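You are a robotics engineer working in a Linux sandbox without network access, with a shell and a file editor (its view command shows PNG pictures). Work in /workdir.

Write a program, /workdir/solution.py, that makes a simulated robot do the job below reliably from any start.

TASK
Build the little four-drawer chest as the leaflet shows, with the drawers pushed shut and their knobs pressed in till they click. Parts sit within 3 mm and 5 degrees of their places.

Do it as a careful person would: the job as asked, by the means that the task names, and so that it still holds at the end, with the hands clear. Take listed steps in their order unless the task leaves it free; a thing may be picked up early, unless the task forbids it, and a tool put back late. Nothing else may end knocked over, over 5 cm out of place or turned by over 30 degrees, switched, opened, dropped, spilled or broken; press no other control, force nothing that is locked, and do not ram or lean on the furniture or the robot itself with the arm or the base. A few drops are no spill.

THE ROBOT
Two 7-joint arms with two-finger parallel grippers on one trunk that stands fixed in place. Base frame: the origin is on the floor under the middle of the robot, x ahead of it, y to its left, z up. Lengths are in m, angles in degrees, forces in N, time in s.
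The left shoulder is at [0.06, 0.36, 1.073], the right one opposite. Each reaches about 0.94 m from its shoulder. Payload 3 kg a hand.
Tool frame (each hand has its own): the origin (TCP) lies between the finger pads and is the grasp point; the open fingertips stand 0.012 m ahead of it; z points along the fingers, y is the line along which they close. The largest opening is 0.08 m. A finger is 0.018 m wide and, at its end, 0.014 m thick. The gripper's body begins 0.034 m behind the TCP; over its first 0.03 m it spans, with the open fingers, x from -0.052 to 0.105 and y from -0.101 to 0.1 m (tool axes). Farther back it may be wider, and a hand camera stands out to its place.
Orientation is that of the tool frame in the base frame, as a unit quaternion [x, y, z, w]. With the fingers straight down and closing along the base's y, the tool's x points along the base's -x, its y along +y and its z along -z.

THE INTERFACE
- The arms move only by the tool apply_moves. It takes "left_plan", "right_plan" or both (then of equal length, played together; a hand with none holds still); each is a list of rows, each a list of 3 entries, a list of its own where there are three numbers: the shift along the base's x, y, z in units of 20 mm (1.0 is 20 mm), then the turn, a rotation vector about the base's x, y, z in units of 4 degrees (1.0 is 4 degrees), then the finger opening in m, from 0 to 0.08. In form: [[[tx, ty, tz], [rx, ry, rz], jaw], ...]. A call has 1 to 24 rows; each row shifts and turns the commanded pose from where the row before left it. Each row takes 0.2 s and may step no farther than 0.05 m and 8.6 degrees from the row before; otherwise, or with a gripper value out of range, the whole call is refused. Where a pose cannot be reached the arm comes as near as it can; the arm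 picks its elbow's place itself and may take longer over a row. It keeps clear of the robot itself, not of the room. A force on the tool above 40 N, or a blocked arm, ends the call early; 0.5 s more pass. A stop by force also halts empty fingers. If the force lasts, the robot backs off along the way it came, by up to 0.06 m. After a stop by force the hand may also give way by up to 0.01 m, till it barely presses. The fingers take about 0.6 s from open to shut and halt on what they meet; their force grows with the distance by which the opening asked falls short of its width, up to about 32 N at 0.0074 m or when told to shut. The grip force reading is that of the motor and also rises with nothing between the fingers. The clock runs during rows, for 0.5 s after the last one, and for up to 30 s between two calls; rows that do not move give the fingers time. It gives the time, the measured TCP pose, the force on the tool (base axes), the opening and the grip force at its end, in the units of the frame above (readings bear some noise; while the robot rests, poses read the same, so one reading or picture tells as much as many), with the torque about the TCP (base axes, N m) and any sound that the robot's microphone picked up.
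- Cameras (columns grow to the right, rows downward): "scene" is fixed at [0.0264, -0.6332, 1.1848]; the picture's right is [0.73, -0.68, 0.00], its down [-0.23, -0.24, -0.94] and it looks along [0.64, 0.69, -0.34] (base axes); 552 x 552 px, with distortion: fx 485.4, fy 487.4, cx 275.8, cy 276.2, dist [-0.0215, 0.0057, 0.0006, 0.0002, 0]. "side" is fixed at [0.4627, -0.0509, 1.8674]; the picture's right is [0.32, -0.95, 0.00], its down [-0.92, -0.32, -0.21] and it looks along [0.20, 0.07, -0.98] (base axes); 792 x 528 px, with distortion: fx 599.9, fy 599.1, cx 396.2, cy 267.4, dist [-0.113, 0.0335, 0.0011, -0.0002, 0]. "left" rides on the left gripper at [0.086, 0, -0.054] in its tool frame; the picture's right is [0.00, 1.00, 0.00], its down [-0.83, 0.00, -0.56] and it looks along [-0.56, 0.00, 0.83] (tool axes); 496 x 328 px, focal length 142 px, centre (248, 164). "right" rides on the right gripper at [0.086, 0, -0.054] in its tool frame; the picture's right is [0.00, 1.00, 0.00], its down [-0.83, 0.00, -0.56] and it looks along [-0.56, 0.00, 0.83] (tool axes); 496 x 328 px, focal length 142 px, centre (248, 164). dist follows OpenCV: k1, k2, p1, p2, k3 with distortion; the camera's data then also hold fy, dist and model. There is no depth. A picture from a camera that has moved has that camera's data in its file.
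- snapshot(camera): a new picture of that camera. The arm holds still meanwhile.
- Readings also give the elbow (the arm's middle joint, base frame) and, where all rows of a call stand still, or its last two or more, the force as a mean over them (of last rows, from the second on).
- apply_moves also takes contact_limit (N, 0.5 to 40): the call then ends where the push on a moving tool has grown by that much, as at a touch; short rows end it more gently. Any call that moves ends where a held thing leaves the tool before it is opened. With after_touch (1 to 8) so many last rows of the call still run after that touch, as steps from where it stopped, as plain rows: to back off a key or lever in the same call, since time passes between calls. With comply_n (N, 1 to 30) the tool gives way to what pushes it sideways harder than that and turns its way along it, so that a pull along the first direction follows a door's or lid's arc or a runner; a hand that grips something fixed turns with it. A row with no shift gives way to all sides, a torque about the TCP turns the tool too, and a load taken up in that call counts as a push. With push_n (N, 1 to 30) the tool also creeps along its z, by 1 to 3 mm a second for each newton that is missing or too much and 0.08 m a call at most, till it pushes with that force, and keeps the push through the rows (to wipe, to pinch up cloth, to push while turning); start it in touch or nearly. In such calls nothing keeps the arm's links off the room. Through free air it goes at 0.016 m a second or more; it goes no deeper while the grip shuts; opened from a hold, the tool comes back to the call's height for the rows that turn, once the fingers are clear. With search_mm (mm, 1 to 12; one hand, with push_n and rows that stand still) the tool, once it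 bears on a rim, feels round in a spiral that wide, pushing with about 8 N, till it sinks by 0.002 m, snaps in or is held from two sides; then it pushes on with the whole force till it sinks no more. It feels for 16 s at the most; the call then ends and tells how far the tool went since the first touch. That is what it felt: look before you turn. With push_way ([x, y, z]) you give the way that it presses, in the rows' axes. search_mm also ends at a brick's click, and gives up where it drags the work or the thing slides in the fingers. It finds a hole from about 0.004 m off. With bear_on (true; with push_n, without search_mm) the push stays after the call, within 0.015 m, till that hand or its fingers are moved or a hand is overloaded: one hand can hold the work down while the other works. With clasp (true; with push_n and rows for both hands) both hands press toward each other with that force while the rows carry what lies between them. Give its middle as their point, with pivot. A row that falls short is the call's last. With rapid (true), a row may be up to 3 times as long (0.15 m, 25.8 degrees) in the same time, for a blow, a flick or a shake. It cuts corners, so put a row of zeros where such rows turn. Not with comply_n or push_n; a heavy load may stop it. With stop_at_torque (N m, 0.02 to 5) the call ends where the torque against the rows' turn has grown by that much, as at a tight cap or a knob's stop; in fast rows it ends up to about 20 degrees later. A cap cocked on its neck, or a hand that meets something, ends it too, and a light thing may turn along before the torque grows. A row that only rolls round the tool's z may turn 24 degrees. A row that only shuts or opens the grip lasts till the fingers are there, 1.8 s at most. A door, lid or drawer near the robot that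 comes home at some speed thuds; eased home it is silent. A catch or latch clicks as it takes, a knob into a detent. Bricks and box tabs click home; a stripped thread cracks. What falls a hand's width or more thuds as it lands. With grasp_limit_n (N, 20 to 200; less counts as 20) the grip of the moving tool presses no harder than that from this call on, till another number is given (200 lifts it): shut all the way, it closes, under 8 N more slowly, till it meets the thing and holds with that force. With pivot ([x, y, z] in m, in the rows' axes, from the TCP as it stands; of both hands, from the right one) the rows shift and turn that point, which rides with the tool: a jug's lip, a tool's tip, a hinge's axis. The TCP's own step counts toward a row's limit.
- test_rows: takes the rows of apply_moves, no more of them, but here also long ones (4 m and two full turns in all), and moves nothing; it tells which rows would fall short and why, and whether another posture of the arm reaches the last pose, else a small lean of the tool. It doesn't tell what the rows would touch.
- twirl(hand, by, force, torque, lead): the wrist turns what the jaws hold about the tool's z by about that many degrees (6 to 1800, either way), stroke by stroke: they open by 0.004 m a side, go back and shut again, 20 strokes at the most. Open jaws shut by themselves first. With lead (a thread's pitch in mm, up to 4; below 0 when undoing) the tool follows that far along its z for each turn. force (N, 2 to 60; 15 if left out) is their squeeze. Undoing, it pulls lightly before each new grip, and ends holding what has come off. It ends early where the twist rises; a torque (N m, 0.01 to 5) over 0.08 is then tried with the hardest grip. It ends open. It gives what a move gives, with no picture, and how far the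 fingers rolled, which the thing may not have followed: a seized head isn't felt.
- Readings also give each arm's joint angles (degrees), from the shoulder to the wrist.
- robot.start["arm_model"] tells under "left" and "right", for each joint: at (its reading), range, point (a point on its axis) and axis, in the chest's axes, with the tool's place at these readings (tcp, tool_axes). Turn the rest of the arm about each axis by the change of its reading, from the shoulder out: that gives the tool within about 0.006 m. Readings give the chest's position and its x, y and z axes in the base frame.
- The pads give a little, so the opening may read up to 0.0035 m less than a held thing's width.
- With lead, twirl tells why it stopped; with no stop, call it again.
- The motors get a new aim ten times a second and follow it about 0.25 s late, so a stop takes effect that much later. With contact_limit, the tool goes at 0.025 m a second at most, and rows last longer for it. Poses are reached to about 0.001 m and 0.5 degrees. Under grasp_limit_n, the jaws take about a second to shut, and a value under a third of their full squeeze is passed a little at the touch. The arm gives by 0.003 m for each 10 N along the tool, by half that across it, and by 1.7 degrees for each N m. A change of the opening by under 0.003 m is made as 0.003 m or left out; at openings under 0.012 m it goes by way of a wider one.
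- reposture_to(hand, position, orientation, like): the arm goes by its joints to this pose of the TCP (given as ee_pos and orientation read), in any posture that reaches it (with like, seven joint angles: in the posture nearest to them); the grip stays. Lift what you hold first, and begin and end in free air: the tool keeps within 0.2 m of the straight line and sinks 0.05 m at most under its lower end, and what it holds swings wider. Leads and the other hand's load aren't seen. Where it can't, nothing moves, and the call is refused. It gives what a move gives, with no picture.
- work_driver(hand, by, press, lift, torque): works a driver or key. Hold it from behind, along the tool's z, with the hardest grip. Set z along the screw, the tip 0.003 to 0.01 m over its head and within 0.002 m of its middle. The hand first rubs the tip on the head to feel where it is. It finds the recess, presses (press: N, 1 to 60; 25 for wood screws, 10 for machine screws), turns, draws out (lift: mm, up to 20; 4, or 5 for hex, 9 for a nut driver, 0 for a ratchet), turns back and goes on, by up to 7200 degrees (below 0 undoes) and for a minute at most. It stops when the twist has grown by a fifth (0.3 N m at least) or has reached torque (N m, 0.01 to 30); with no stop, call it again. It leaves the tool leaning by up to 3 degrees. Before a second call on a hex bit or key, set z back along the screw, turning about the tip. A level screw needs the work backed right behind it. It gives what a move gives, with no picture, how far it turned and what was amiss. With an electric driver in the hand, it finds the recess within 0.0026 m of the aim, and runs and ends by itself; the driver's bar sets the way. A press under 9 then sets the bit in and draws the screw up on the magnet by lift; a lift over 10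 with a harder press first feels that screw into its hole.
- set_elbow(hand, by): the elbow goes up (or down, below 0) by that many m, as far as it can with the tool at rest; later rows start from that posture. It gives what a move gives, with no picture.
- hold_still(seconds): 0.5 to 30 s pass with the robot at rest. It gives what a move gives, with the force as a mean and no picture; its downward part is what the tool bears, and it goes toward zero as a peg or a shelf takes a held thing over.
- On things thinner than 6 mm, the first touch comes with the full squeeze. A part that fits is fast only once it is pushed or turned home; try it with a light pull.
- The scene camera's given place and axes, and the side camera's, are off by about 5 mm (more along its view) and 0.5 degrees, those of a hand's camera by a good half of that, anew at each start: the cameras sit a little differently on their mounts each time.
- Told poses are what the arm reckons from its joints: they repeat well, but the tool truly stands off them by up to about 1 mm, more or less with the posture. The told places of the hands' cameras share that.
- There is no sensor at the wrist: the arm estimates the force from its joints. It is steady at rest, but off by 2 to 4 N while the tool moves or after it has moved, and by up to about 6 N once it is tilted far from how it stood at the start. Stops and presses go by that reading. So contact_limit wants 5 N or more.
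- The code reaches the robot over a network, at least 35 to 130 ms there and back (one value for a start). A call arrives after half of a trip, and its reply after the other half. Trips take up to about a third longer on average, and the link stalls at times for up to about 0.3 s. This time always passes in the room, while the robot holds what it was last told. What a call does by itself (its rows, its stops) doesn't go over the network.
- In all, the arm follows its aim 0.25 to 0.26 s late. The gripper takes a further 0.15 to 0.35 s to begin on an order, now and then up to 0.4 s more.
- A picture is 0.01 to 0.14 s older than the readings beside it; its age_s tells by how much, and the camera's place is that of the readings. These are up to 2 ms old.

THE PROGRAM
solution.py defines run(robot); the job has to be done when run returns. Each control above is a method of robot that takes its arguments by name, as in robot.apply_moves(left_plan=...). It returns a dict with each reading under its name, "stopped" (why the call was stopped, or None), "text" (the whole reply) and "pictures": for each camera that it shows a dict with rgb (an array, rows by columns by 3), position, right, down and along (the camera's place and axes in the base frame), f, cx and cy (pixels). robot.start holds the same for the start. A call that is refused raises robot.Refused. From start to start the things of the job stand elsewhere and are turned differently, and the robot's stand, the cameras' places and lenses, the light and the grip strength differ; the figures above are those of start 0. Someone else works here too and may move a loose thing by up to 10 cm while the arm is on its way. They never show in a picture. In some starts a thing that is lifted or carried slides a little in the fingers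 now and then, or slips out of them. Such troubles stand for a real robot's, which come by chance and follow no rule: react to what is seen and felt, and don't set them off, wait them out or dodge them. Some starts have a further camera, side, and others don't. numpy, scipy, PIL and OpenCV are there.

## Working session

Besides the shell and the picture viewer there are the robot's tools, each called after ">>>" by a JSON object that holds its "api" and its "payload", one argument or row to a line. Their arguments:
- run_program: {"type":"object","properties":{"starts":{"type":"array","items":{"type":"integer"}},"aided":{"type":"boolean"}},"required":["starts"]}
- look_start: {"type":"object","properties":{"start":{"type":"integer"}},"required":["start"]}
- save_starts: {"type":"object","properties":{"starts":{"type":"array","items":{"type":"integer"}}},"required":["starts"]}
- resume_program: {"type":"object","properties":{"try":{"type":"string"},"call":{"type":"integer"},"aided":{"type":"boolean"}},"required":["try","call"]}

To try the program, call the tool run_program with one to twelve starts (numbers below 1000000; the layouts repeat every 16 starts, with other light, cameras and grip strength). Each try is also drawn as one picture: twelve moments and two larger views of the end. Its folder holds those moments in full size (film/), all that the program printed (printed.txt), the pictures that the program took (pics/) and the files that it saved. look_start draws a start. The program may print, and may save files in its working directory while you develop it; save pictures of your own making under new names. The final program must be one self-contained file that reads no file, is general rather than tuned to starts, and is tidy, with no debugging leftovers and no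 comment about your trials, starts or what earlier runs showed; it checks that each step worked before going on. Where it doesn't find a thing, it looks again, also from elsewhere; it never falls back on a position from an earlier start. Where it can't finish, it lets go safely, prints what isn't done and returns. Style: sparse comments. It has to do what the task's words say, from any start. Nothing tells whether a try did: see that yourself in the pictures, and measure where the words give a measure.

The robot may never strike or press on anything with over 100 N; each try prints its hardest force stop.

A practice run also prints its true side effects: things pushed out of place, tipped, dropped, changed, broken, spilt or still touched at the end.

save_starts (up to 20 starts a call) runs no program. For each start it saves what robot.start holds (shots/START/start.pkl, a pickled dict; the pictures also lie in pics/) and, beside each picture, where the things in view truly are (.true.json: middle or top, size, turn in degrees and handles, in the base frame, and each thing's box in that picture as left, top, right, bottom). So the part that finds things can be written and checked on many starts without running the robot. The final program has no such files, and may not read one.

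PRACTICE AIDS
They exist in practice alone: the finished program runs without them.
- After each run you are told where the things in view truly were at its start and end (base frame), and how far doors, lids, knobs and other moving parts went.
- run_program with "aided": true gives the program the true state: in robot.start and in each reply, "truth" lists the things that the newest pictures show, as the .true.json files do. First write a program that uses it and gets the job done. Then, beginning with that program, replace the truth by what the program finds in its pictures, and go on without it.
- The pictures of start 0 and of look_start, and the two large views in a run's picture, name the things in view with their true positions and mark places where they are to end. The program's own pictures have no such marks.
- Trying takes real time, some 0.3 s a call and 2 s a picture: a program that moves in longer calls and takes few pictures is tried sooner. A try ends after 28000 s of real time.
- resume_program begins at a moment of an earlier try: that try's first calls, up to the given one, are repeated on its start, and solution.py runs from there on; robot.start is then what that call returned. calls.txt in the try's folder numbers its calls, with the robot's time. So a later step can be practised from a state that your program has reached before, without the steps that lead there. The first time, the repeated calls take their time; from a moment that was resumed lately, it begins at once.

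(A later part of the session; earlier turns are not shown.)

```bash
cd /workdir && ls && cat runs/087_start138/printed.txt | tail -20 && ls runs/087_start138 runs/087_start138/pics | head -80 && wc -l src/*
```

```text
build.py
collect1.py
devlib.py
dv.py
e1.py
e2.py
e3.py
e4.py
e5.py
e6.py
e7.py
e8.py
ed.py
f1.py
f10.py
f11.py
f2.py
f3.py
f4.py
f5.py
f6.py
f7.py
f8.py
f9.py
fallen.pkl
fl.py
g1.py
g10.py
g11.py
g12.py
g13.py
g14.py
g15.py
g16.py
g17.py
g18.py
g19.py
g2.py
g20.py
g21.py
g22.py
g3.py
g4.py
g5.py
g6.py
g7.py
g8.py
g9.py
h1.py
h2.py
h3.py
h4.py
h5.py
h6.py
h7.py
h8.py
k1.py
k2.py
k3.py
k4.py
k5.py
k6.py
k7.py
lib.py
m1.py
mall.sh
mk.sh
mock.py
mont.py
msweep.py
mv.py
n1.py
n10.py
n11.py
n2.py
n3.py
n4.py
n5.py
n6.py
n7.py
n8.py
n9.py
pics
pv.py
q1.py
q10.py
q11.py
q12.py
q13.py
q14.py
q15.py
q16.py
q2.py
q3.py
q4.py
q5.py
q6.py
q7.py
q8.py
q9.py
r1.py
r2.py
r3.py
r4.py
r5.py
r6.py
rlib.py
runs
sheet.py
shots
solution.py
solution_062.py.txt
solution_082.py.txt
solution_083.py.txt
solution_084.py.txt
solution_087.py.txt
src
src_030
src_040
src_043
src_044
src_045
src_046
src_047
src_051
src_060
src_061
src_062
src_071
src_075
src_079
src_082
src_083
src_084
src_087
start0
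t1.py
t10.py
t11.py
t12.py
t13.py
t2.py
t3.py
t4.py
t5.py
t6.py
t7.py
t8.py
t9.py
tab.py
tab2.py
tv.py
u1.py
u10.py
u11.py
u12.py
u13.py
u14.py
u15.py
u2.py
u3.py
u4.py
u5.py
u6.py
u7.py
u8.py
u9.py
unused.py
v
w1.py
w10.py
w11.py
w12.py
w2.py
w3.py
w4.py
w5.py
w6.py
w7.py
w8.py
w9.py
way.pkl
x0.py
x1.py
x2.py
x3.py
x4.py
xp.py
xr.py
y1.py
trouble: the middle panel does not go into its seat
trouble: the middle panel does not go into its seat
trouble: the middle panel does not go into its seat
trouble: the middle panel does not go into its seat
Not finished: the middle panel does not go into its seat - not fitted: middle panel, back panel, dowel, dowel, top, drawer, drawer, drawer, drawer, knob, knob, knob, knob
runs/087_start138:
calls.txt
film
film.png
pics
printed.txt
solution.py

runs/087_start138/pics:
000_left.json
000_left.png
000_right.json
000_right.png
000_scene.json
000_scene.png
000_side.json
000_side.png
008_right.json
008_right.png
016_left.json
016_left.png
024_left.json
024_left.png
029_left.json
029_left.png
035_left.json
035_left.png
040_left.json
040_left.png
046_left.json
046_left.png
051_left.json
051_left.png
057_left.json
057_left.png
065_right.json
065_right.png
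071_right.json
071_right.png
077_right.json
077_right.png
082_right.json
082_right.png
091_left.json
091_left.png
093_left.json
093_left.png
096_left.json
096_left.png
107_left.json
107_left.png
114_left.json
114_left.png
120_left.json
120_left.png
122_left.json
122_left.png
130_left.json
130_left.png
136_left.json
136_left.png
138_left.json
138_left.png
148_left.json
148_left.png
150_left.json
150_left.png
160_left.json
160_left.png
165_left.json
165_left.png
168_left.json
168_left.png
177_left.json
177_left.png
179_left.json
179_left.png
189_left.json
189_left.png
194_left.json
    77 src/a_base.py
   132 src/b_shapes.py
    28 src/c_parts.py
   278 src/d_vision.py
   191 src/d_visionb.py
    52 src/e_kin.py
   198 src/f_arm.py
   280 src/g_world.py
   210 src/h_mover.py
   146 src/i_seer.py
   433 src/j_handler.py
   390 src/k_job.py
  2415 total
```

View /workdir/runs/087_start138/film.png

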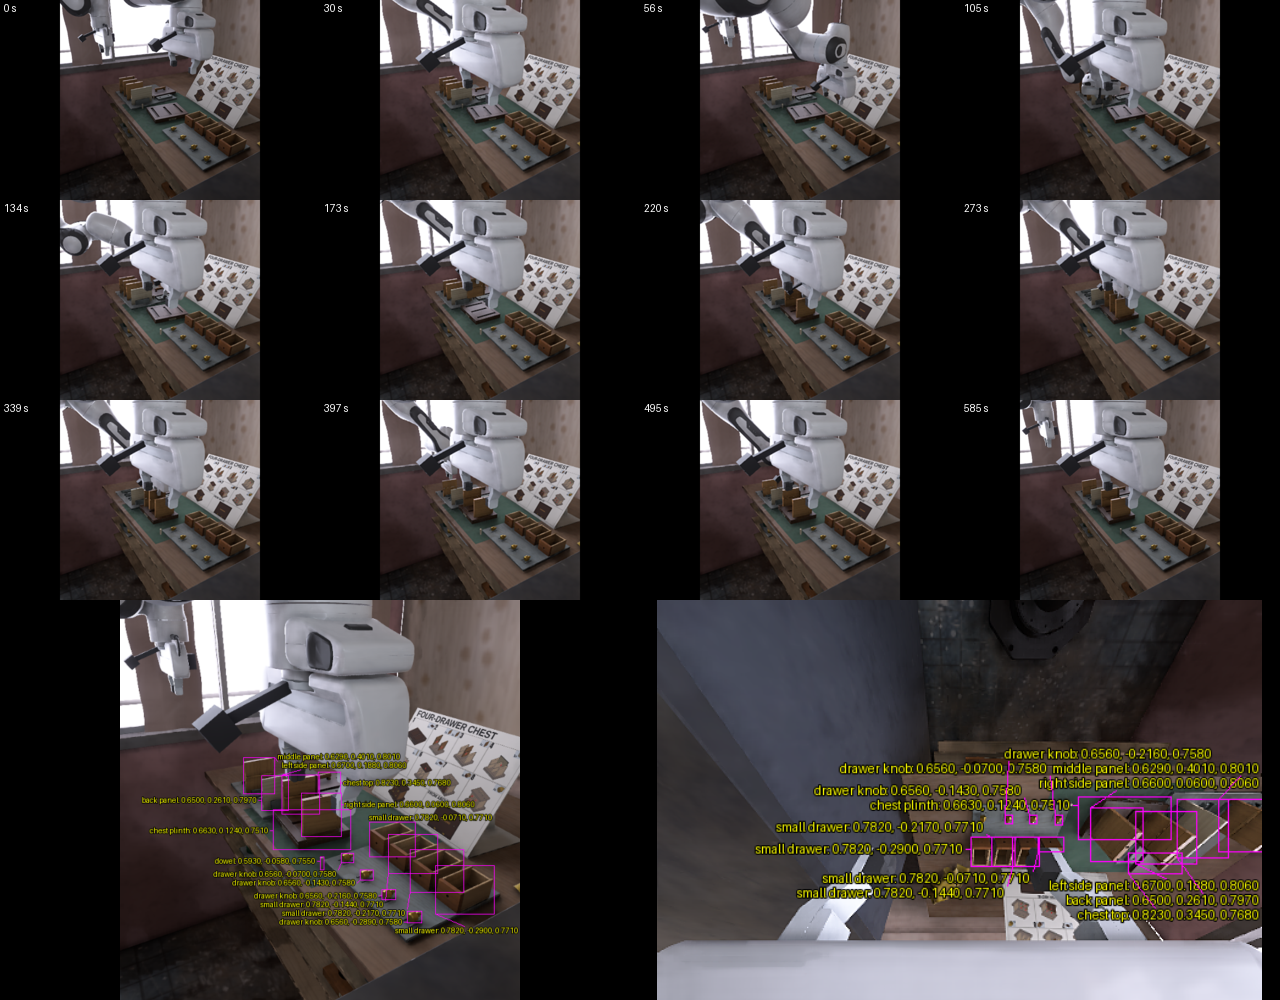

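```bash
cd /workdir && cat src/j_handler.py
```

```text
# ---------------------------------------------------------------- picking up and putting down

# The tool's pose in the part's frame, the opening to come with, the width read when it is held,
# and how far off the middle the open fingers come down.
Grip = namedtuple("Grip", "pose jaw width aside", defaults=[0])
Carry = namedtuple("Carry", "part grip way risk")
FRONT_TILT = 47


def grips(point, headings, tilts, jaw, width, flip=False):
    return [Grip(tool_at(np.array(point) * MM, heading, tilt, flip), jaw * MM, width * MM)
            for tilt in tilts for heading in headings]


def fingertip(T, jaw=0.0):
    """The lowest point of the fingers, or the middle of their lowest edge."""
    x, y = -np.sign(T[2, :2]) * (np.abs(T[2, :2]) > 0.1)
    return move(T, (0.009 * x, (0.0145 + jaw / 2) * y, 0.0124))


def on_tips(T, jaw=0.0):
    """The tool pose that has the lowest point of its fingers where T has its origin."""
    return shifted(T, T[:3, 3] - fingertip(T, jaw))


def pinch(point, side, heading, tilt, flip, width):
    """The fingers' very tips on a narrow thing, coming from one side along the part's x."""
    tool = mm(*point) @ turn("y", 90 * side) @ on_tips(tool_at((0, 0, 0), heading, tilt, flip))
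    return Grip(tool, (width + 14) * MM, width * MM)


def lying(grips):
    """Grips in the axes of the ground under a lying dowel, lowered till the fingertips are just above it."""
    return [grip._replace(pose=inv(DOWEL_LYING) @ raised(on_tips(grip.pose), 1.3 * MM)) for grip in grips]


PANEL_GRIPS = grips((0, 0, 90), (90, -90), (0, 15, 28), 32, 12)
BACK_GRIPS = [grip for x in (-34, 34) for grip in grips((x, 0, 87.5), (0, 180), (0, 12), 22, 6)]
# A dowel has to lie along the whole pad, or it tilts when it is pressed. By its head it can only be moved aside.
DOWEL_GRIPS = [grip._replace(pose=grip.pose @ mm(x, 0, 0)) for tilt, x in ((0, 0), (20, 0), (0, 4), (0, -4), (36, 0))
               for grip in grips((0, 0, 22), range(0, 360, 30), (tilt,), 24, 7)]
HEAD_GRIPS = [grip._replace(pose=raised(grip.pose, 9 * MM)) for grip in DOWEL_GRIPS]
# A lying dowel is taken by one half, so that a level hand can set the other into the hole. To be moved aside it is
# taken by its ends, or about crosswise: the fingers turn it as they shut.
HALF_GRIPS = lying(grips((11, 0, 0), (180,), (15, 0, 28), 24, 7, True))
LYING_GRIPS = lying(grip for tilt in (0, 20, 38) for flip in (False, True)[:1 + bool(tilt)]
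                    for y, headings, width in [(0, (0, 180, 15, 195, -15, 165, 32, 212, -32, 148), 7),
                                               (0, (90, -90, 105, -75, 75, -105), 30), (6, (-90,), 30), (-6, (90,), 30)]
                    for grip in grips((0, y, 0), headings, (tilt,), width + 16, width, flip))
TOP_GRIPS = grips((0, 0, 33), (0, 180), (0, 20, 35), 40, 14)
DRAWER_GRIPS = [grip._replace(aside=aside * MM) for jaw, aside in ((59, 0), (59, 1.2), (59, -1.2), (57, 0))
                for grip in grips((0, -43.5, 41), (90,), (FRONT_TILT,), jaw, 54, True)]
KNOB_GRIPS = grips((0, -11, 11), (90,), (FRONT_TILT,), 30, 16.5, True)
SHIFTING_GRIPS = {DOWEL: DOWEL_GRIPS + HEAD_GRIPS + LYING_GRIPS,
                  DRAWER: grips((0, -42, 44), (0, 180), (0, 15), 26, 9),
                  KNOB: grips((0, -6.7, 8.5), (90, -90), (0,), 30, 16.5) + grips((0, 0, 8), (0, 180), (0, 15), 38, 25.4)
                  + grips((0, -6.7, 10.5), (90, -90), (20,), 30, 16.5)}
# A lying panel is lifted by one end of its rib; the other hand then takes it by the other end of its top edge.
RIB_GRIPS = [pinch((7.1 * side, -30 * end, 56.5), side, 90 * end, tilt, flip, 5)
             for tilt in (12, 0, 28) for flip in (False, True) for end in (1, -1) for side in (1, -1)]
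END_GRIPS = [grip for flip in (False, True) for end in (1, -1)
             for grip in grips((0, -25 * end, 90), (90 * end,), (15, 28), 32, 12, flip)]
# Offsets in mm at which a held part feels for its opening: along the finger pads, and across them.
PECKS = [(0, 0), (1.6, 0), (-1.6, 0), (0, 1.3), (0, -1.3), (3.2, 0), (-3.2, 0), (4.8, 0), (-4.8, 0)]
# Two ways into a slot: mm toward its side and its end, then the panel's roll, pitch and yaw.
SLOT_WAYS = [[(-3, -3, 7, 5, 0), (3.5, -3, 7, 5, 0), (3.5, -3, 2, 5, 0), (1, -3, 0, 5, 0), (0, 4, 0, 5, 0),
              (0, 4, 0, 2, 0), (0, 2, 0, 0, 0), (0, 1, 0, -1, 0)],
             [(-3, -3, 8, 1.5, 0), (-3, 4, 8, 1.5, 0), (-3, 4, 8, 0, 0), (3.5, 4, 8, 0, 0), (3.5, 3, 6, 0, 1),
              (3.5, 3, 4, 0, -1), (2, 1, 0, -1, 0)]]


def backed(T, height):
    """The tool drawn back along its fingers till it is so much higher."""
    return shifted(T, T[:3, 2] * height / min(T[2, 2], -0.3))


def taking(part, grip):
    return part.pose @ grip.pose @ frame((0, grip.aside, 0))


def safest_first(options):
    """Puts off the options with little room for the fingers, and even more those that have failed before."""
    later = []
    for option in options:
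        if option[2].risk:
            later.append(option)
        else:
            yield option
    yield from sorted(later, key=lambda option: option[2].risk)


def lifted(take):
    """Where the tool takes a thing first: up, and a hand that leans far also back, from under what overhangs it."""
    return backed(raised(take, 0.012), 0.03 * (take[2, 2] > -0.72))


def leaning(corner, roll, pitch):
    """A panel's lean that makes one corner of its foot the lowest point."""
    side, end = np.sign(corner[:2])
    return frame(corner) @ turn("y", side * roll) @ turn("x", -end * pitch) @ frame(-corner)


def misfit(shape, T, seat):
    """How far the lower part of a shape is from its seat, as a share of what is allowed."""
    points = shape.points[shape.points[:, 2] < 0.02]
    return np.abs((move(T, points) - move(seat, points)) / (0.003, 0.003, 0.0025)).max()


class Handler(Seer):
    def __init__(self, robot):
        super().__init__(robot)
        self.misses = []

    def carries(self, parts, grips, ref, way):
        """Options for taking one of the parts along the way, a list of its poses in the frame of ref."""
        for part, grip in itertools.product(parts, grips):
            take, put = taking(part, grip), [ref.pose @ X @ grip.pose for X in way]
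            top = max(take[2, 3] + part.shape.high[2] + 0.03, put[0][2, 3])
            across = [at_height(lifted(take), top), at_height(put[0], top)]
            poses = [backed(take, 0.045), take, lifted(take), *across, *put]
            fetching = sampled([take, poses[0], raised(poses[0], 0.08), *poses[:4]], 0.015, 9)
            for arm in self.nearest_arms(take, put[-1]):
                things, others = self.obstacles(arm), self.obstacles(arm, part)
                if (arm is not self.steadying and in_range(arm, poses) and clear(fetching, grip.jaw, things)
                        and clear(sampled(poses[4:], 0.015, 9), grip.jaw, others)):
                    tight = part.shape is DOWEL and not clear(fetching[:4], grip.jaw, others, 3 * MM)
                    failed = sum(apart(take, T)[0] < 2 * MM and abs(take[:3, 1] @ T[:3, 1]) > 0.99 for T in self.misses)
                    yield arm, poses, Carry(part, grip, way, tight + 2 * failed)

    def fetch(self, options):
        """Picks up the part of the first option that works; returns the arm and the way for it, or None."""
        option = self.choose(safest_first(options))
        if option:
            arm, _, carry = option
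            self.grasp(arm, carry.part, carry.grip)
            return arm, carry.way

    def approach(self, arm, part, grip):
        """Brings the open fingers to just over the part, as the hand's camera sees it."""
        take, planned = functools.partial(taking, part, grip), part.pose
        hover = move(part.pose, part.shape.points)[:, 2].max() - take()[2, 3] + 0.022
        arm.jaw = grip.jaw
        self.travel(arm, backed(take(), max(hover + 0.02, 0.045)))
        if part.shape is DOWEL:
            self.sight_dowel(arm, part, backed(take(), hover))
            return arm.go(backed(take(), hover - 0.006), pace=0.02)
        sideways = self.side_views(arm, part) if part.shape is BACK else []  # it is taken edge on
        for _ in range(4):
            moved = self.sight(arm.look(), part, earlier=sideways)
            if np.any(np.greater(apart(planned, part.pose), (0.012, 8))):
                raise Trouble(f"the {part.name} has been moved")
            if moved < 1.5 * MM and arm.pose[2, 3] < take()[2, 3] + hover + 0.01:
                break
            arm.go(backed(take(), hover), pace=0.02)

    def grasp(self, arm, part, grip):
        self.approach(arm, part, grip)
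        take = taking(part, grip)
        if arm.feel(between(arm.aim, take)[:3]) and arm.pose[2, 3] > take[2, 3] + 2.5 * MM:
            self.misses.append(take)
            raise Trouble(f"the fingers met something on their way to the {part.name}", part)
        for tries_left in (1, 0):
            arm.grip(0)
            arm.rest()
            excess = arm.width - grip.width
            if abs(excess) < 3 * MM:
                break
            arm.grip(grip.jaw)
            if excess < 0 or not tries_left:
                self.misses.append(take)
                raise Trouble(f"the fingers missed the {part.name}", part)
            arm.shift(UP * 2 * MM)  # they may have shut on its holder
        arm.grip_used, arm.held, part.origin = grip, part, part.pose
        offset = (inv(arm.pose) @ take)[:3, 3] * (1, 0, 1)
        part.pose = part.gripped = shifted(inv(grip.pose), offset)
        part.hand = arm.hand
        if arm.other.held:
            giver, arm.other.held = arm.other, None
            giver.grip(giver.grip_used.jaw)
            giver.shift(-giver.pose[:3, 2] * 0.1)
        taken = arm.aim
        arm.go(raised(taken, 0.012), lifted(taken), pace=0.008)

    def release(self, arm, away):
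        part, arm.held = arm.held, None
        part.pose, part.hand = arm.pose @ part.pose, None
        arm.grip(arm.grip_used.jaw)
        arm.rest(1)
        arm.shift(away, 0.01)

    def tool_for(self, arm, pose):
        return pose @ inv(arm.held.pose)

    def short(self, arm, pose, way):
        """How far the held part still has to go along the way to get to a pose."""
        return between(arm.pose @ arm.held.pose, pose)[:3] @ way

    def advance(self, arm, pose, limit=6):
        """Moves the held part to a pose, by the hand's true lean, unless it touches something first."""
        reached = frame(arm.aim[:3, 3], arm.pose[:3, :3]) @ arm.held.pose
        return arm.feel(between(reached, pose)[:3], limit)

    def observe(self, arm, ref):
        """Measures the held part and the chest in one picture."""
        view, chest = arm.look(), self.world.chest
        if arm.held.shape is BACK:
            self.back_has_shifted(arm)
        self.sight_held(view, arm.held)
        if arm.held.shape is DRAWER and (arm.grip_used.pose @ arm.held.pose)[2, 3] < -6 * MM:
            raise Trouble("the drawer has slid to the fingertips")
        if arm.held is not self.world.top and self.sight(view, chest, 0.4) > 0.012:  # the top hides it
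            raise Trouble("the chest has been moved")
        if ref is not chest:
            ref.pose, play = chest.pose @ ref.seat, 1.5 if ref.shape is DOWEL_HOLE else 0.7  # a side panel may lean
            fit([view], {ref: sigmas(play, 0.7, 0, 0, 0, 0.5, chest.pose[:3, :3])}, self.world.scene, (2, 1.2))

    def align(self, arm, ref, X, standoff=None):
        """Brings the held part to X in the frame of ref, as the hand's camera sees the two."""
        for look in range(4):
            self.observe(arm, ref)
            goal = self.tool_for(arm, ref.pose @ X)
            off, angle = apart(arm.aim, goal)
            if look and off < MM and angle < 0.4:
                break
            if standoff is not None and (off > 4 * MM or angle > 2):
                arm.go(self.tool_for(arm, ref.pose @ standoff), pace=0.008)
            arm.go(goal, pace=0.008)

    def enter(self, arm, goal, way, depth, sunk, firm=True):
        """Gets the held part to sink so far into an opening of this depth before the goal; feels for it if need be."""
        aside, start = arm.pose[:3, 1], depth + 0.003
        across, inside = unit(np.cross(aside, way)), depth - sunk
        for a, b in PECKS:
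            offset = (a * across + b * aside) * MM
            if not self.advance(arm, shifted(goal, offset - way * start)):
                self.advance(arm, shifted(goal, offset - way * max(depth - 0.022, -0.004)))
            if firm and self.short(arm, goal, way) > inside:
                arm.press(way, 9, 3)
            if self.short(arm, goal, way) < inside:
                arm.held.pose = arm.held.gripped = shifted(arm.held.pose, -offset @ arm.pose[:3, :3])
                return True
            start = self.short(arm, goal, way) + 0.003
            arm.shift(-way * 0.01)  # half of it only takes the push off
        if firm:
            self.advance(arm, shifted(goal, -way * inside))
            arm.press(way, 9, 2, search_mm=3)
        return self.short(arm, goal, way) < inside

    def seen_in(self, arm, seat):
        self.observe(arm, self.world.chest)
        return misfit(arm.held.shape, arm.pose @ arm.held.pose, self.world.chest.pose @ seat) < 1

    def into_slot(self, arm, seat, corner, ways):
        """Dips a corner of the leaning panel into its slot, slides it to the slot's end and side, and rights it."""
        goal, (side, end) = self.world.chest.pose @ seat, np.sign(corner[:2])
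        poses = [goal @ mm(side * x, end * y, 7) @ turn("z", yaw) @ leaning(corner, roll, pitch)
                 for x, y, roll, pitch, yaw in next(ways) + [(0, 0, 0, 0, 0)]]
        arm.go(self.tool_for(arm, raised(poses[0], 0.008)), pace=0.008)
        self.advance(arm, raised(poses[0], -0.005), 5)
        tools = sampled([self.tool_for(arm, T) for T in poses], 0.002, 1)
        arm.play([between(A, B) for A, B in zip(tools, tools[1:])], push_n=6, push_way=[0, 0, -1])
        arm.press(-UP, 12, 3)
        return -1.8 * MM < self.short(arm, goal, -UP) < 2.4 * MM or self.seen_in(arm, seat)

    def into_grooves(self, arm, seat):
        """Slides the back down without force. With a corner beside its groove it swings in the fingers."""
        goal = self.world.chest.pose @ seat
        if self.enter(arm, goal, -UP, 0.096, 0.014, firm=False) and not self.back_has_shifted(arm):
            arm.feel(-UP * (self.short(arm, goal, -UP) + 0.004), 9)
        if self.short(arm, goal, -UP) < 0.014:
            arm.press(-UP, 12, 3)
            return True

    def onto_dowels(self, arm, seat):
        """A top that is on its dowels is not lifted again, as that would lift the sides too."""
        goal = self.world.chest.pose @ seat
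        entered = self.enter(arm, goal, -UP, 0.016, 0.004)
        if entered and self.short(arm, goal, -UP) > 2 * MM:
            arm.feel(-UP * (self.short(arm, goal, -UP) + 0.004), 12)
        arm.press(-UP, 12, 3)
        return self.short(arm, goal, -UP) < 0.012 or self.seen_in(arm, seat)

    def into_hole(self, arm, goal, depth):
        """Sinks the held dowel into its hole, feeling round for it if need be. One that has slid down touches early."""
        if not self.advance(arm, raised(goal, depth + 0.003)):
            self.advance(arm, raised(goal, 0.006))
        rim = max(depth, self.short(arm, goal, -UP))
        for force, options in ((12, {}), (9, {"search_mm": 3}), (15, {})):
            if self.short(arm, goal, -UP) > rim - 0.005:
                arm.press(-UP, force, 3, **options)
        return self.short(arm, goal, -UP) < rim - 0.0035

    def lower(self, arm, seat, depth, insert):
        """Aligns the held part over its seat on the chest, which it enters so far above it, and has it inserted."""
        part, chest = arm.held, self.world.chest
        for _ in range(3):
            self.align(arm, chest, raised(seat, depth + 0.01))
            goal = chest.pose @ seat
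            if insert(arm, seat):
                return self.leave_seated(arm, seat, goal, self.short(arm, goal, -UP) > 2 * MM)
            arm.shift(UP * (depth + 0.017 - self.short(arm, goal, -UP)), 0.006)
        raise Trouble(f"the {part.name} does not go into its seat", chest)

    def leave_seated(self, arm, seat, goal, high):
        part = arm.held
        self.release(arm, UP * 0.043)
        if high:
            self.tamp(arm, part, goal)
        self.world.attach(part, seat)
        self.sight(arm.look(), self.world.chest, 0.35)

    def tamp(self, arm, part, goal):
        """Pushes a part down to the goal with the shut fingertips, which also feel whether it is there."""
        head = move(goal, (0, 0, part.shape.high[2]))

        def proud():
            return fingertip(arm.pose)[2] - head[2]

        arm.grip(0)
        self.try_travel(arm, tool_at(head + UP * (0.04 + max(0, between(goal, part.pose)[2])), yaw_of(arm.aim) + 180))
        for _ in range(3):  # what has jammed may come free when the push is off
            arm.go(shifted(arm.aim, (head - fingertip(arm.aim)) * (1, 1, 0)), pace=0.015)
            arm.feel(-UP * (proud() + 0.003))
            arm.press(-UP, 12, 5)
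            if proud() > 1.2 * MM:
                arm.press(-UP, 30, 8, bear_on=True)
                for _ in range(15):
                    before = proud()
                    arm.call("hold_still", seconds=6)
                    if before - proud() < 0.2 * MM:
                        break
            left = proud()
            arm.shift(UP * 0.048, 0.008)
            if left < 2 * MM:
                break
        if abs(left) > 5 * MM:
            raise Trouble(f"the {part.name} is not in its seat", part)
        if left > 3 * MM:
            print(f"The {part.name} stands {left / MM:.0f} mm proud of its place.")

    def set_down(self, arm, pose, height=0.018):
        """Sets the held part down by feel, from so high over its place."""
        part = arm.held
        self.travel(arm, self.tool_for(arm, raised(pose, height)))
        self.sight_held(arm.look(), part)
        arm.go(self.tool_for(arm, raised(pose, height)), pace=0.008)
        arm.feel(-UP * (height + 0.008), 5)
        self.release(arm, -arm.pose[:3, 2] * 0.04)
        part.pose = pose
        self.sight(arm.look(), part)

    def put_back(self, arm):
        """Returns what the hand holds to where it was taken, else sets it down on what is below."""
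        part = arm.held
        for alone, height in itertools.product((False, True), (0.06, 0.03, 0.09)):
            if alone:
                self.leave_chest()
            if self.route(arm, self.tool_for(arm, raised(part.origin, height))):
                return self.set_down(arm, part.origin, height)
        arm.feel(-UP * (move(arm.pose @ part.pose, part.shape.points)[:, 2].min() - self.world.level + 0.005), 5)
        self.release(arm, UP * 0.04)
        raise Trouble(f"the {part.name} could not be put back", part)

    def let_go(self, arm):
        """Frees the hand of what it holds, or draws it back from what it is close to."""
        if arm.held:
            self.put_back(arm)
        elif arm is not self.steadying and not clear([arm.pose], arm.width, self.obstacles(arm), 0.004):
            arm.shift(-arm.pose[:3, 2] * 0.04, 0.01)

    def relocate(self, part, places):
        """Sets the part down at the first of the places that an arm can take it to."""
        bench = self.world.bench
        for T in itertools.islice(places, 8):
            way = [inv(bench.pose) @ X for X in (raised(T, 0.015), T)]
            taken = self.fetch(self.carries([part], SHIFTING_GRIPS[part.shape], bench, way))
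            if taken:
                self.set_down(taken[0], T)
                return True

    def handy(self, part, places, options):
        """Those of the places where the part has room and could be taken by one of its options."""
        for place in places:
            here, part.pose = part.pose, place
            good = (apart(here, place)[0] > 0.005 and self.world.vacant(part, raised(place, 2 * MM), 0)
                    and any(self.postures(arm, poses) for arm, poses, _ in options([part])))
            part.pose = here
            if good:
                yield place

    def receipts(self, giver, tool, pose, part, ways):
        """Options for the other hand to take a panel at this pose, off the giver's tool, along one of the ways."""
        for grip, way in ways:
            take = pose @ grip.pose
            poses = [backed(take, 0.065), take] + [self.world.chest.pose @ X @ grip.pose for X in way]
            if take[2, 2] < -0.4 and clear(sampled(poses[:2], 0.02, 9), grip.jaw, [hand_at(tool, 0.02)], 0.008):
                yield giver.other, poses, Carry(part, grip, way, 0)

    def offers(self, part, ways):
        """Options for lifting a panel by its rib to where the other hand can take it."""
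        bench, y = self.world.bench, self.world.gap_middle(0.1)[0]
        for yaw, lean, grip, hand in itertools.product((0, 35, -35, 70, -70), (45, 60), RIB_GRIPS, (1, -1)):
            side = np.sign(grip.pose[0, 3])
            X = flat(0.08, y, 0.17, 90 * hand * side + yaw) @ turn("y", -side * lean)
            ribbed = np.isclose((side * part.shape.points[:, 0]).max(), 12 * MM)
            for arm, poses, carry in self.carries([part] * int(ribbed), [grip], bench, [X]):
                onward = self.receipts(arm, poses[-1], bench.pose @ X, part, ways)
                if arm.hand == HANDS[hand < 0] and any(self.postures(taker, way) for taker, way, _ in onward):
                    yield arm, poses, carry

    def hand_over(self, part, ways):
        """Gets a lying panel into a hand by its top edge; returns what fetch does."""
        taken = self.fetch(self.offers(part, ways))
        if not taken:
            return None
        giver, (X,) = taken
        self.travel(giver, self.tool_for(giver, self.world.bench.pose @ X))
        self.sight_held(giver.look(), part)
        held, origin = part.pose, part.origin
        part.pose, part.hand, self.steadying = giver.pose @ held, None, giver
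        try:
            taken = self.fetch(self.receipts(giver, giver.pose, part.pose, part, ways))
        finally:
            self.steadying = None
            part.origin = origin if giver.held else part.holder.pose @ part.home
            if giver.held:
                part.pose, part.hand = held, giver.hand
        if not taken:
            raise Trouble(f"the other hand cannot take the {part.name}")
        self.retire(giver)
        return taken
```

```bash
cd /workdir && cat src/k_job.py
```

```text
# ---------------------------------------------------------------- the job

DRAWER_WAY = [mm(0, -128, 6), mm(0, -106, 0.75), mm(0, -40, 0.75)]
KNOB_WAY = [KNOB_SEAT @ mm(0, -45, 0), KNOB_SEAT]
# A knob that misses its hole may rear in the fingers. Put back as if it had, it falls level either way.
KNOB_REARED = mm(0, -9, 0) @ turn("x", 40) @ mm(0, 9, 0)
HOLD_SPOTS = [(x, 42, 132) for x in (0, -30, 30)] + [(x, y, 132) for y in (42, 28, 14) for x in (-71, 71)]
DRAWER_PUSH = tool_at((0, -0.0615, 0.026), 90, FRONT_TILT, True)


def either_way(seat):
    return [seat, seat @ turn("z", 180)]


# Leaning fingertips set into a slot of the plinth, by which it can be slid and turned.
WEDGES = [Grip(on_tips(mm(x, y, 22) @ turn("z", heading) @ tool_at((-0.0045, 0, -0.004), 0, 22, flip)), jaw, 0)
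          for x, y, jaw in [(0, -3.5, 0.055)] + [(x, y, jaw) for y, jaw in ((3, 0.06), (-18, 0.03), (24, 0.03))
                                                 for x in (-PITCH, PITCH)]
          for flip in (False, True) for heading in (0, 180)]
# A finger's corner hooked into an end of the middle slot: it reaches farther, but only draws the plinth along.
HOOKS = [Grip(on_tips(mm(0, y, 19) @ turn("z", heading) @ mm(5, -3.75 * side, 0) @ turn("x", 18 * side)
                      @ tool_at((0, 0, 0), 0, tilt, flip), 0.07), 0.07, 0)
         for y, heading in ((-50.25, 90), (43.25, -90)) for tilt, flip in ((28, False), (36, True)) for side in (1, -1)]


class Job(Handler):
    def __init__(self, robot):
        super().__init__(robot)
        self.station = None

    # ---- where the chest is built

    def front_poses(self, chest):
        """Where the tool has to be for the drawers and knobs of a chest with this pose."""
        return [chest @ seat @ X @ grip.pose for seat in DRAWER_SEATS
                for way, grip in ((DRAWER_WAY, DRAWER_GRIPS[0]), (KNOB_WAY, KNOB_GRIPS[0])) for X in way]

    def holds(self, arm, chest):
        """Options for bearing on the top with shut fingers, out of the way of the hand that works at the front."""
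        things = [hand_at(T, 0.06) for T in self.front_poses(chest)[8:]]
        carcass = Thing("chest", self.world.carcass, chest)
        tilts, headings, rolls = range(0, 76, 15), range(0, 360, 30), (0, 180, 90, 270)
        for tilt, spot, heading, roll in itertools.product(tilts, HOLD_SPOTS, headings, rolls):
            T = on_tips(chest @ mm(*spot) @ tool_at((0, 0, 0), heading, tilt) @ turn("z", roll))
            poses = [raised(T, 0.05), T]
            if (in_range(arm, poses) and clear(poses[::-1], 0, things, 0.012)
                    and clear([raised(T, 0.004)], 0, [carcass])):
                yield arm, poses, None

    def worth(self, chest):
        """In how many ways, up to five, the chest could be held there; 0 if it could not be built there."""
        world, back = self.world, self.world.panels[3]
        arm, front = self.nearest_arms(world.board.pose)[0], self.front_poses(chest)
        fixed = [world.bench, world.rack, world.board]
        if any(touch(PLINTH, raised(chest, 0.008), t.shape, t.pose, 0.006) for t in fixed):
            return 0
        if not (clear(front, 0.06, fixed + world.knobs + world.drawers, 0.002) and self.postures(arm, front)):
            return 0
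        backs = ([back.pose @ grip.pose, raised(chest @ S @ grip.pose, 0.12), chest @ S @ grip.pose]
                 for grip in BACK_GRIPS for S in either_way(back.seat))
        if not any(self.postures(hand, poses) for poses in backs for hand in self.arms):
            return 0
        holds = (1 for _, poses, _ in self.holds(arm.other, chest) if self.postures(arm.other, poses))
        return sum(itertools.islice(holds, 5))

    def choose_station(self):
        best = 0
        for yaw, x, aside in itertools.product((0, 20, -20, 50, -50), (0.135, 0.115, 0.1, 0.085), (0.025, 0.012, 0)):
            y, to_rack = self.world.gap_middle(x)
            station = self.world.bench.pose @ flat(x, y + to_rack * aside, 0, yaw) @ FACING
            if best < 5 and (worth := self.worth(station)) > best:
                best, self.station = worth, station
        if not best:
            raise Trouble("no place to build the chest at")

    # ---- step 1: the plinth

    def plinth_path(self):
        world, start = self.world, self.world.chest.pose
        things = world.obstacles(world.chest, world.bench, world.leaflet, *world.dowels)
        spots = [move(world.bench.pose, (x, world.gap_middle(x)[0] + dy, 0))
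                 for x in (0.16, 0.135, 0.19, 0.11, 0.22) for dy in (0, 0.008, -0.008)]
        ways = [[]] + [[frame(p, start[:3, :3]), frame(p, self.station[:3, :3])] for p in spots]
        for margin, way in itertools.product((0.012, 0.005, 0.001), ways):
            path = sampled([start, *way, self.station], 0.01, 5)
            midway = [T for T in path
                      if all(np.dot(apart(T, end), (1, 0.002)) > 2 * margin for end in (start, self.station))]
            if not any(touch(PLINTH, T, t.shape, t.pose, margin) for T in midway for t in things):
                return path
        raise Trouble("no room to slide the plinth")

    def clear_dowels(self, path):
        """Stands dowels aside that are in the plinth's way or would be shut in; returns one that stays in its way."""
        world = self.world
        for dowel in world.dowels:
            others, walls = world.obstacles(world.chest, *world.panels), Thing("chest", world.walls, self.station)
            tools = (dowel.pose @ grip.pose for grip in DOWEL_GRIPS + HALF_GRIPS)
            takes = ([backed(T, 0.06), T, raised(T, 0.11)] for T in tools)
            in_way = any(touch(PLINTH, T, DOWEL, dowel.pose, 0.01) for T in path)
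            if in_way or not any(clear(poses, 0.024, others) and clear(sampled(poses, 0.02, 9), 0.024, [walls], 0.005)
                                 and any(self.postures(arm, poses) for arm in self.arms) for poses in takes):
                if not self.relocate(dowel, world.free_places(dowel, path[::2])) and in_way:
                    return dowel

    def path_away(self, dowel):
        """A short slide of the plinth that gives the fingers room at a dowel."""
        start, things = self.world.chest.pose, self.world.obstacles(self.world.chest, self.world.bench)
        ends = [shifted(start, move(turn("z", heading), (0.03, 0, 0))) for heading in range(0, 360, 30)]
        for end in sorted(ends, key=lambda T: -PLINTH.distance(move(inv(T), dowel.pose[:3, 3]))):
            path = sampled([start, end], 0.005, 5)
            if not any(touch(PLINTH, T, t.shape, t.pose, MM) for T in path[1:] for t in things):
                return path
        raise Trouble("a dowel is in the plinth's way")

    def strokes(self, path):
        """Options for sliding the plinth along the path, or along as much of it as may be."""
        legs = [(WEDGES, path[:max(2, int(share * len(path)))]) for share in (1, 0.7, 0.45, 0.25)]
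        for length in (0.075, 0.035):
            leg = [frame(T[:3, 3], path[0][:3, :3]) for T in path if apart(path[0], T)[0] < length]
            way = unit(move(inv(path[0]), leg[-1][:3, 3]))
            legs.append(([hook for hook in HOOKS if np.sign(hook.pose[1, 3]) * way[1] > 0.6], leg))
        for wedge, leg in ((wedge, leg) for wedges, leg in legs for wedge in wedges):
            poses = [T @ wedge.pose for T in leg]
            before, after = [raised(poses[0], 0.06), raised(poses[0], 0.03)], [poses[-1], raised(poses[-1], 0.04)]
            for arm in self.nearest_arms(poses[0], poses[-1]):
                things = self.obstacles(arm, self.world.chest)
                if in_range(arm, poses) and clear(before + poses[::2] + after, wedge.jaw, things, 0.004):
                    yield arm, before[1:] + poses[:-1:max(4, len(poses) // 10)] + after, (wedge, leg)

    def bring_plinth(self):
        chest = self.world.chest
        for _ in range(10):
            off, angle = apart(chest.pose, self.station)
            if off < 0.006 and angle < 3:
                self.station = chest.pose
                self.clear_dowels([chest.pose])
                return
            path = self.plinth_path()
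            if dowel := self.clear_dowels(path):
                path = self.path_away(dowel)
            option = self.choose(self.strokes(path))
            if not option:
                raise Trouble("no way to slide the plinth")
            arm, _, (wedge, leg) = option
            arm.jaw = wedge.jaw
            self.travel(arm, raised(chest.pose @ wedge.pose, 0.06))
            for height in (0.02, 0.008):
                view = arm.look()
                self.sight(view, chest)
                if self.world.slot_contrast([view]) < -0.05:
                    chest.pose = chest.pose @ turn("z", 180)
                if np.any(np.greater(apart(chest.pose, path[0]), (0.008, 6))):
                    raise Trouble("the plinth is not as it was")
                arm.go(raised(chest.pose @ wedge.pose, height), pace=0.02)
            arm.feel(-UP * 0.012)
            if arm.pose[2, 3] > (chest.pose @ wedge.pose)[2, 3] + 0.006:
                raise Trouble("the fingertips missed the plinth's slot", chest)
            arm.press(-UP, 8, 3)
            poses = [T @ wedge.pose for T in sampled([chest.pose] + leg[1:], 0.005, 3)]
            steps = [between(A, B) * [1, 1, 0, 0, 0, 1] for A, B in zip(poses, poses[1:])]
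            arm.play(steps, push_n=8, push_way=[0, 0, -1])
            slid = arm.pose @ inv(wedge.pose)
            chest.pose = flat(*slid[:2, 3], self.world.level, yaw_of(slid))
            arm.shift(UP * 0.05)
            self.sight(arm.look(), chest)
        raise Trouble("the plinth does not get to its place")

    # ---- steps 2 to 6: the carcass

    def fit_from_above(self, part, choices, depth, insert, lean=np.eye(4), aside=0):
        """Fits the part by the first of the choices (grip, seat) that the arms can manage."""
        chest = self.world.chest
        ways = [(grip, [S @ frame((aside, 0, depth + 0.018)), raised(S @ lean, 0.004), S]) for grip, S in choices]
        taken = self.fetch(option for grip, way in ways for option in self.carries([part], [grip], chest, way))
        if not taken and not upright(part.pose):
            taken = self.hand_over(part, ways)
        if not taken:
            raise Trouble(f"no way to fit the {part.name}", part)
        arm, (above, _, seat) = taken
        self.travel(arm, self.tool_for(arm, chest.pose @ above))
        self.lower(arm, seat, depth, insert)

    def fit_panel(self, panel):
        """It comes down over the plinth's flat face, not over the edges of its slot."""
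        seat = self.world.chest.pose @ panel.seat
        side = np.sign(move(inv(seat), self.nearest_arms(panel.pose, seat)[0].chain.shoulder)[0])
        corner = np.array([side * 6 * MM, panel.shape.low[1], 0])
        insert = functools.partial(self.into_slot, corner=corner, ways=itertools.cycle(SLOT_WAYS))
        self.fit_from_above(panel, itertools.product(PANEL_GRIPS + END_GRIPS, [panel.seat]), 0.008, insert,
                            leaning(corner, 7, 5), 0.022 if panel.shape is LEFT_SIDE else -0.022)

    def fit_back(self, back):
        self.fit_from_above(back, itertools.product(BACK_GRIPS, either_way(back.seat)), 0.096, self.into_grooves)

    def fetch_dowel(self, seat):
        """The camera had best look along the panel: then a dowel that misses its hole cannot pass beside it."""
        world = self.world
        loose = [dowel for dowel in world.dowels if not dowel.fitted]
        ways = [(grip, [raised(S, 0.032), raised(S, 0.009)]) for kind in (DOWEL_GRIPS, HALF_GRIPS)
                for heading in (90, 60, 120, 30, 150, 0) for grip in kind
                for S in either_way(seat @ turn("z", heading - yaw_of(grip.pose)))]

        def options(dowels):
            return (option for grip, way in ways for option in self.carries(dowels, [grip], world.chest, way))

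        for _ in range(3):
            taken = self.fetch(options(loose))
            if taken:
                return taken
            if not any(self.relocate(dowel, self.handy(dowel, world.free_places(dowel), options)) for dowel in loose):
                break
        raise Trouble("no way to take a dowel", min(loose, key=lambda dowel: dowel.match))

    def fit_dowel(self, seat):
        chest, hole = self.world.chest, Part("hole", DOWEL_HOLE, seat)
        arm, (above, _) = self.fetch_dowel(seat)
        turned = frame(R=above[:3, :3])
        self.travel(arm, self.tool_for(arm, chest.pose @ above))
        for _ in range(3):
            self.align(arm, hole, raised(turned, 0.024))
            if self.into_hole(arm, hole.pose @ turned, 0.014):
                return self.leave_seated(arm, seat, hole.pose, True)
            arm.shift(UP * 0.024, 0.006)
        raise Trouble("the dowel does not go into its hole", chest)

    def fit_top(self):
        top = self.world.top
        self.fit_from_above(top, itertools.product(TOP_GRIPS, either_way(top.seat)), 0.016, self.onto_dowels)

    # ---- steps 7 and 8: drawers and knobs

    def steady_chest(self):
        if self.steadying:
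            return self.renew_hold()
        chest = self.world.chest
        option = self.choose(self.holds(self.nearest_arms(self.world.board.pose)[1], chest.pose))
        if not option:
            raise Trouble("no way to hold the chest")
        arm, (above, T), _ = option
        arm.jaw = 0
        self.travel(arm, above)
        if self.sight(arm.look(), chest, enough=0.35) > 0.008:
            raise Trouble("the chest has been moved")
        arm.go(raised(T, 0.008), pace=0.02)
        arm.feel(-UP * 0.014)
        arm.press(-UP, 26, bear_on=True)
        self.steadying = arm

    def renew_hold(self):
        """An overload of either arm ends the push."""
        if self.steadying.force[2] < 12:
            self.steadying.press(-UP, 26, bear_on=True)

    def fetch_from_board(self, parts, grips, ref, way):
        """Picks up a drawer or knob for the front. One that is out of the wrist's reach is first set down nearer."""
        loose, homes = [part for part in parts if not part.fitted], [part.holder.pose @ part.home for part in parts]
        options = functools.partial(self.carries, grips=grips, ref=ref, way=way)
        for _ in range(3):
            self.steady_chest()
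            taken = self.fetch(options(loose))
            if taken:
                return taken[0]
            self.leave_chest()
            if not any(self.relocate(part, self.handy(part, homes, options)) for part in loose):
                break
        raise Trouble(f"no way to take a {parts[0].name}", min(loose, key=lambda part: part.match))

    def fit_drawer(self, seat):
        world, chest = self.world, self.world.chest
        arm = self.fetch_from_board(world.drawers, DRAWER_GRIPS, chest, [seat @ X for X in DRAWER_WAY])
        drawer = arm.held
        self.travel(arm, self.tool_for(arm, chest.pose @ seat @ DRAWER_WAY[0]))
        for _ in range(4):
            self.renew_hold()
            self.align(arm, chest, seat @ DRAWER_WAY[1], seat @ DRAWER_WAY[0])
            inward, goal = chest.pose[:3, 1], chest.pose @ seat @ mm(0, 0, 0.75)
            if self.enter(arm, goal, inward, 0.093, 0.007):
                arm.feel(inward * (self.short(arm, goal, inward) - 0.04), 10)
            if self.short(arm, goal, inward) < 0.046:
                self.release(arm, -inward * 0.035)
                return world.attach(drawer, seat)
            arm.shift(inward * (self.short(arm, goal, inward) - 0.112), 0.006)
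        raise Trouble("the drawer does not go into its opening")

    def shut(self, seat):
        """Pushes a drawer home with the shut fingertips."""
        self.steady_chest()
        arm, chest = self.steadying.other, self.world.chest
        inward, home = chest.pose[:3, 1], chest.pose @ seat @ DRAWER_PUSH
        arm.grip(0)
        if not self.choose([(arm, [shifted(home, -inward * 0.055), shifted(home, -inward * 0.003)], None)]):
            raise Trouble("no way to shut the drawer")
        self.travel(arm, shifted(home, -inward * 0.055))
        for limit in (7, 14, 22):
            arm.feel(inward * (between(arm.pose, home)[:3] @ inward + 0.004), limit)
            stop = arm.pose
            if between(stop, home)[:3] @ inward < 1.5 * MM:
                break
        arm.shift(-inward * 0.05)
        self.sight(arm.look(), chest, 0.4)
        if between(stop, chest.pose @ seat @ DRAWER_PUSH)[:3] @ inward > 5 * MM:
            raise Trouble("the drawer is not shut")

    def fit_knob(self, drawer):
        world, chest = self.world, self.world.chest
        arm = self.fetch_from_board(world.knobs, KNOB_GRIPS, drawer, KNOB_WAY)
        knob, clicks = arm.held, arm.clicks
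        self.travel(arm, self.tool_for(arm, drawer.pose @ KNOB_WAY[0]))
        self.renew_hold()
        self.align(arm, drawer, KNOB_SEAT @ mm(0, -38, 0))
        inward = chest.pose[:3, 1]
        goal = raised(drawer.pose @ KNOB_SEAT, world.level - chest.pose[2, 3])  # the arm tells heights best
        if not self.advance(arm, shifted(goal, -inward * 0.01)):
            self.advance(arm, shifted(goal, inward * 0.004))
        if arm.clicks == clicks and self.short(arm, goal, inward) > 2.6 * MM:
            arm.press(inward, 9, 2, search_mm=4)
        for force in (12, 17, 23):
            if arm.clicks == clicks and self.short(arm, goal, inward) < 3.5 * MM:
                arm.press(inward, force, 6)
        if arm.clicks == clicks:
            arm.shift(inward * (self.short(arm, goal, inward) - 0.05), 0.008)
            knob.pose = knob.gripped = knob.pose @ KNOB_REARED
            raise Trouble("the knob does not click in")
        self.release(arm, -inward * 0.045)
        world.attach(knob, drawer.seat @ KNOB_SEAT)

    # ---- the whole

    def attempt(self, step, *arguments):
        """Does a step, and again after a trouble, unless its part has been fitted by then."""
        lost, troubles, fitted = [], [], self.world.fitted
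        while True:
            try:
                self.recover(lost, len(troubles) > 1)
                if fitted == self.world.fitted:
                    step(*arguments)
                return
            except Trouble as trouble:
                print("trouble:", trouble)
                troubles.append(str(trouble))
                if len(troubles) > 9 or troubles.count(troubles[-1]) > 3:
                    raise
                if trouble.missing and trouble.missing not in lost:
                    lost.append(trouble.missing)

    def recover(self, lost, afresh):
        for arm in self.arms:
            self.let_go(arm)
        if lost or afresh:
            self.leave_chest()
        while lost:
            self.search(lost[-1])
            lost.pop()

    def build(self):
        world = self.world
        self.attempt(self.find_bench)
        self.attempt(self.survey)
        self.choose_station()
        self.attempt(self.bring_plinth)
        for panel in world.panels:
            self.attempt(self.fit_back if panel.shape is BACK else self.fit_panel, panel)
        for seat in DOWEL_SEATS:
            self.attempt(self.fit_dowel, seat)
        self.attempt(self.fit_top)
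        for seat in DRAWER_SEATS:
            self.attempt(self.fit_drawer, seat)
            self.attempt(self.shut, seat)
        for drawer in sorted(world.drawers, key=lambda drawer: drawer.seat[2, 3]):
            self.attempt(self.fit_knob, drawer)

    def withdraw(self):
        """Lets go of everything and takes the hands clear."""
        for step, arm in itertools.product((self.let_go, self.retire), self.arms):
            try:
                self.leave_chest()
                step(arm)
            except Trouble as trouble:
                print("trouble:", trouble)


def run(robot):
    job = Job(robot)
    try:
        job.build()
    except Exception as trouble:
        print("Not finished:", trouble, "- not fitted:", ", ".join(p.name for p in job.world.parts[1:] if not p.fitted))
    job.withdraw()
```

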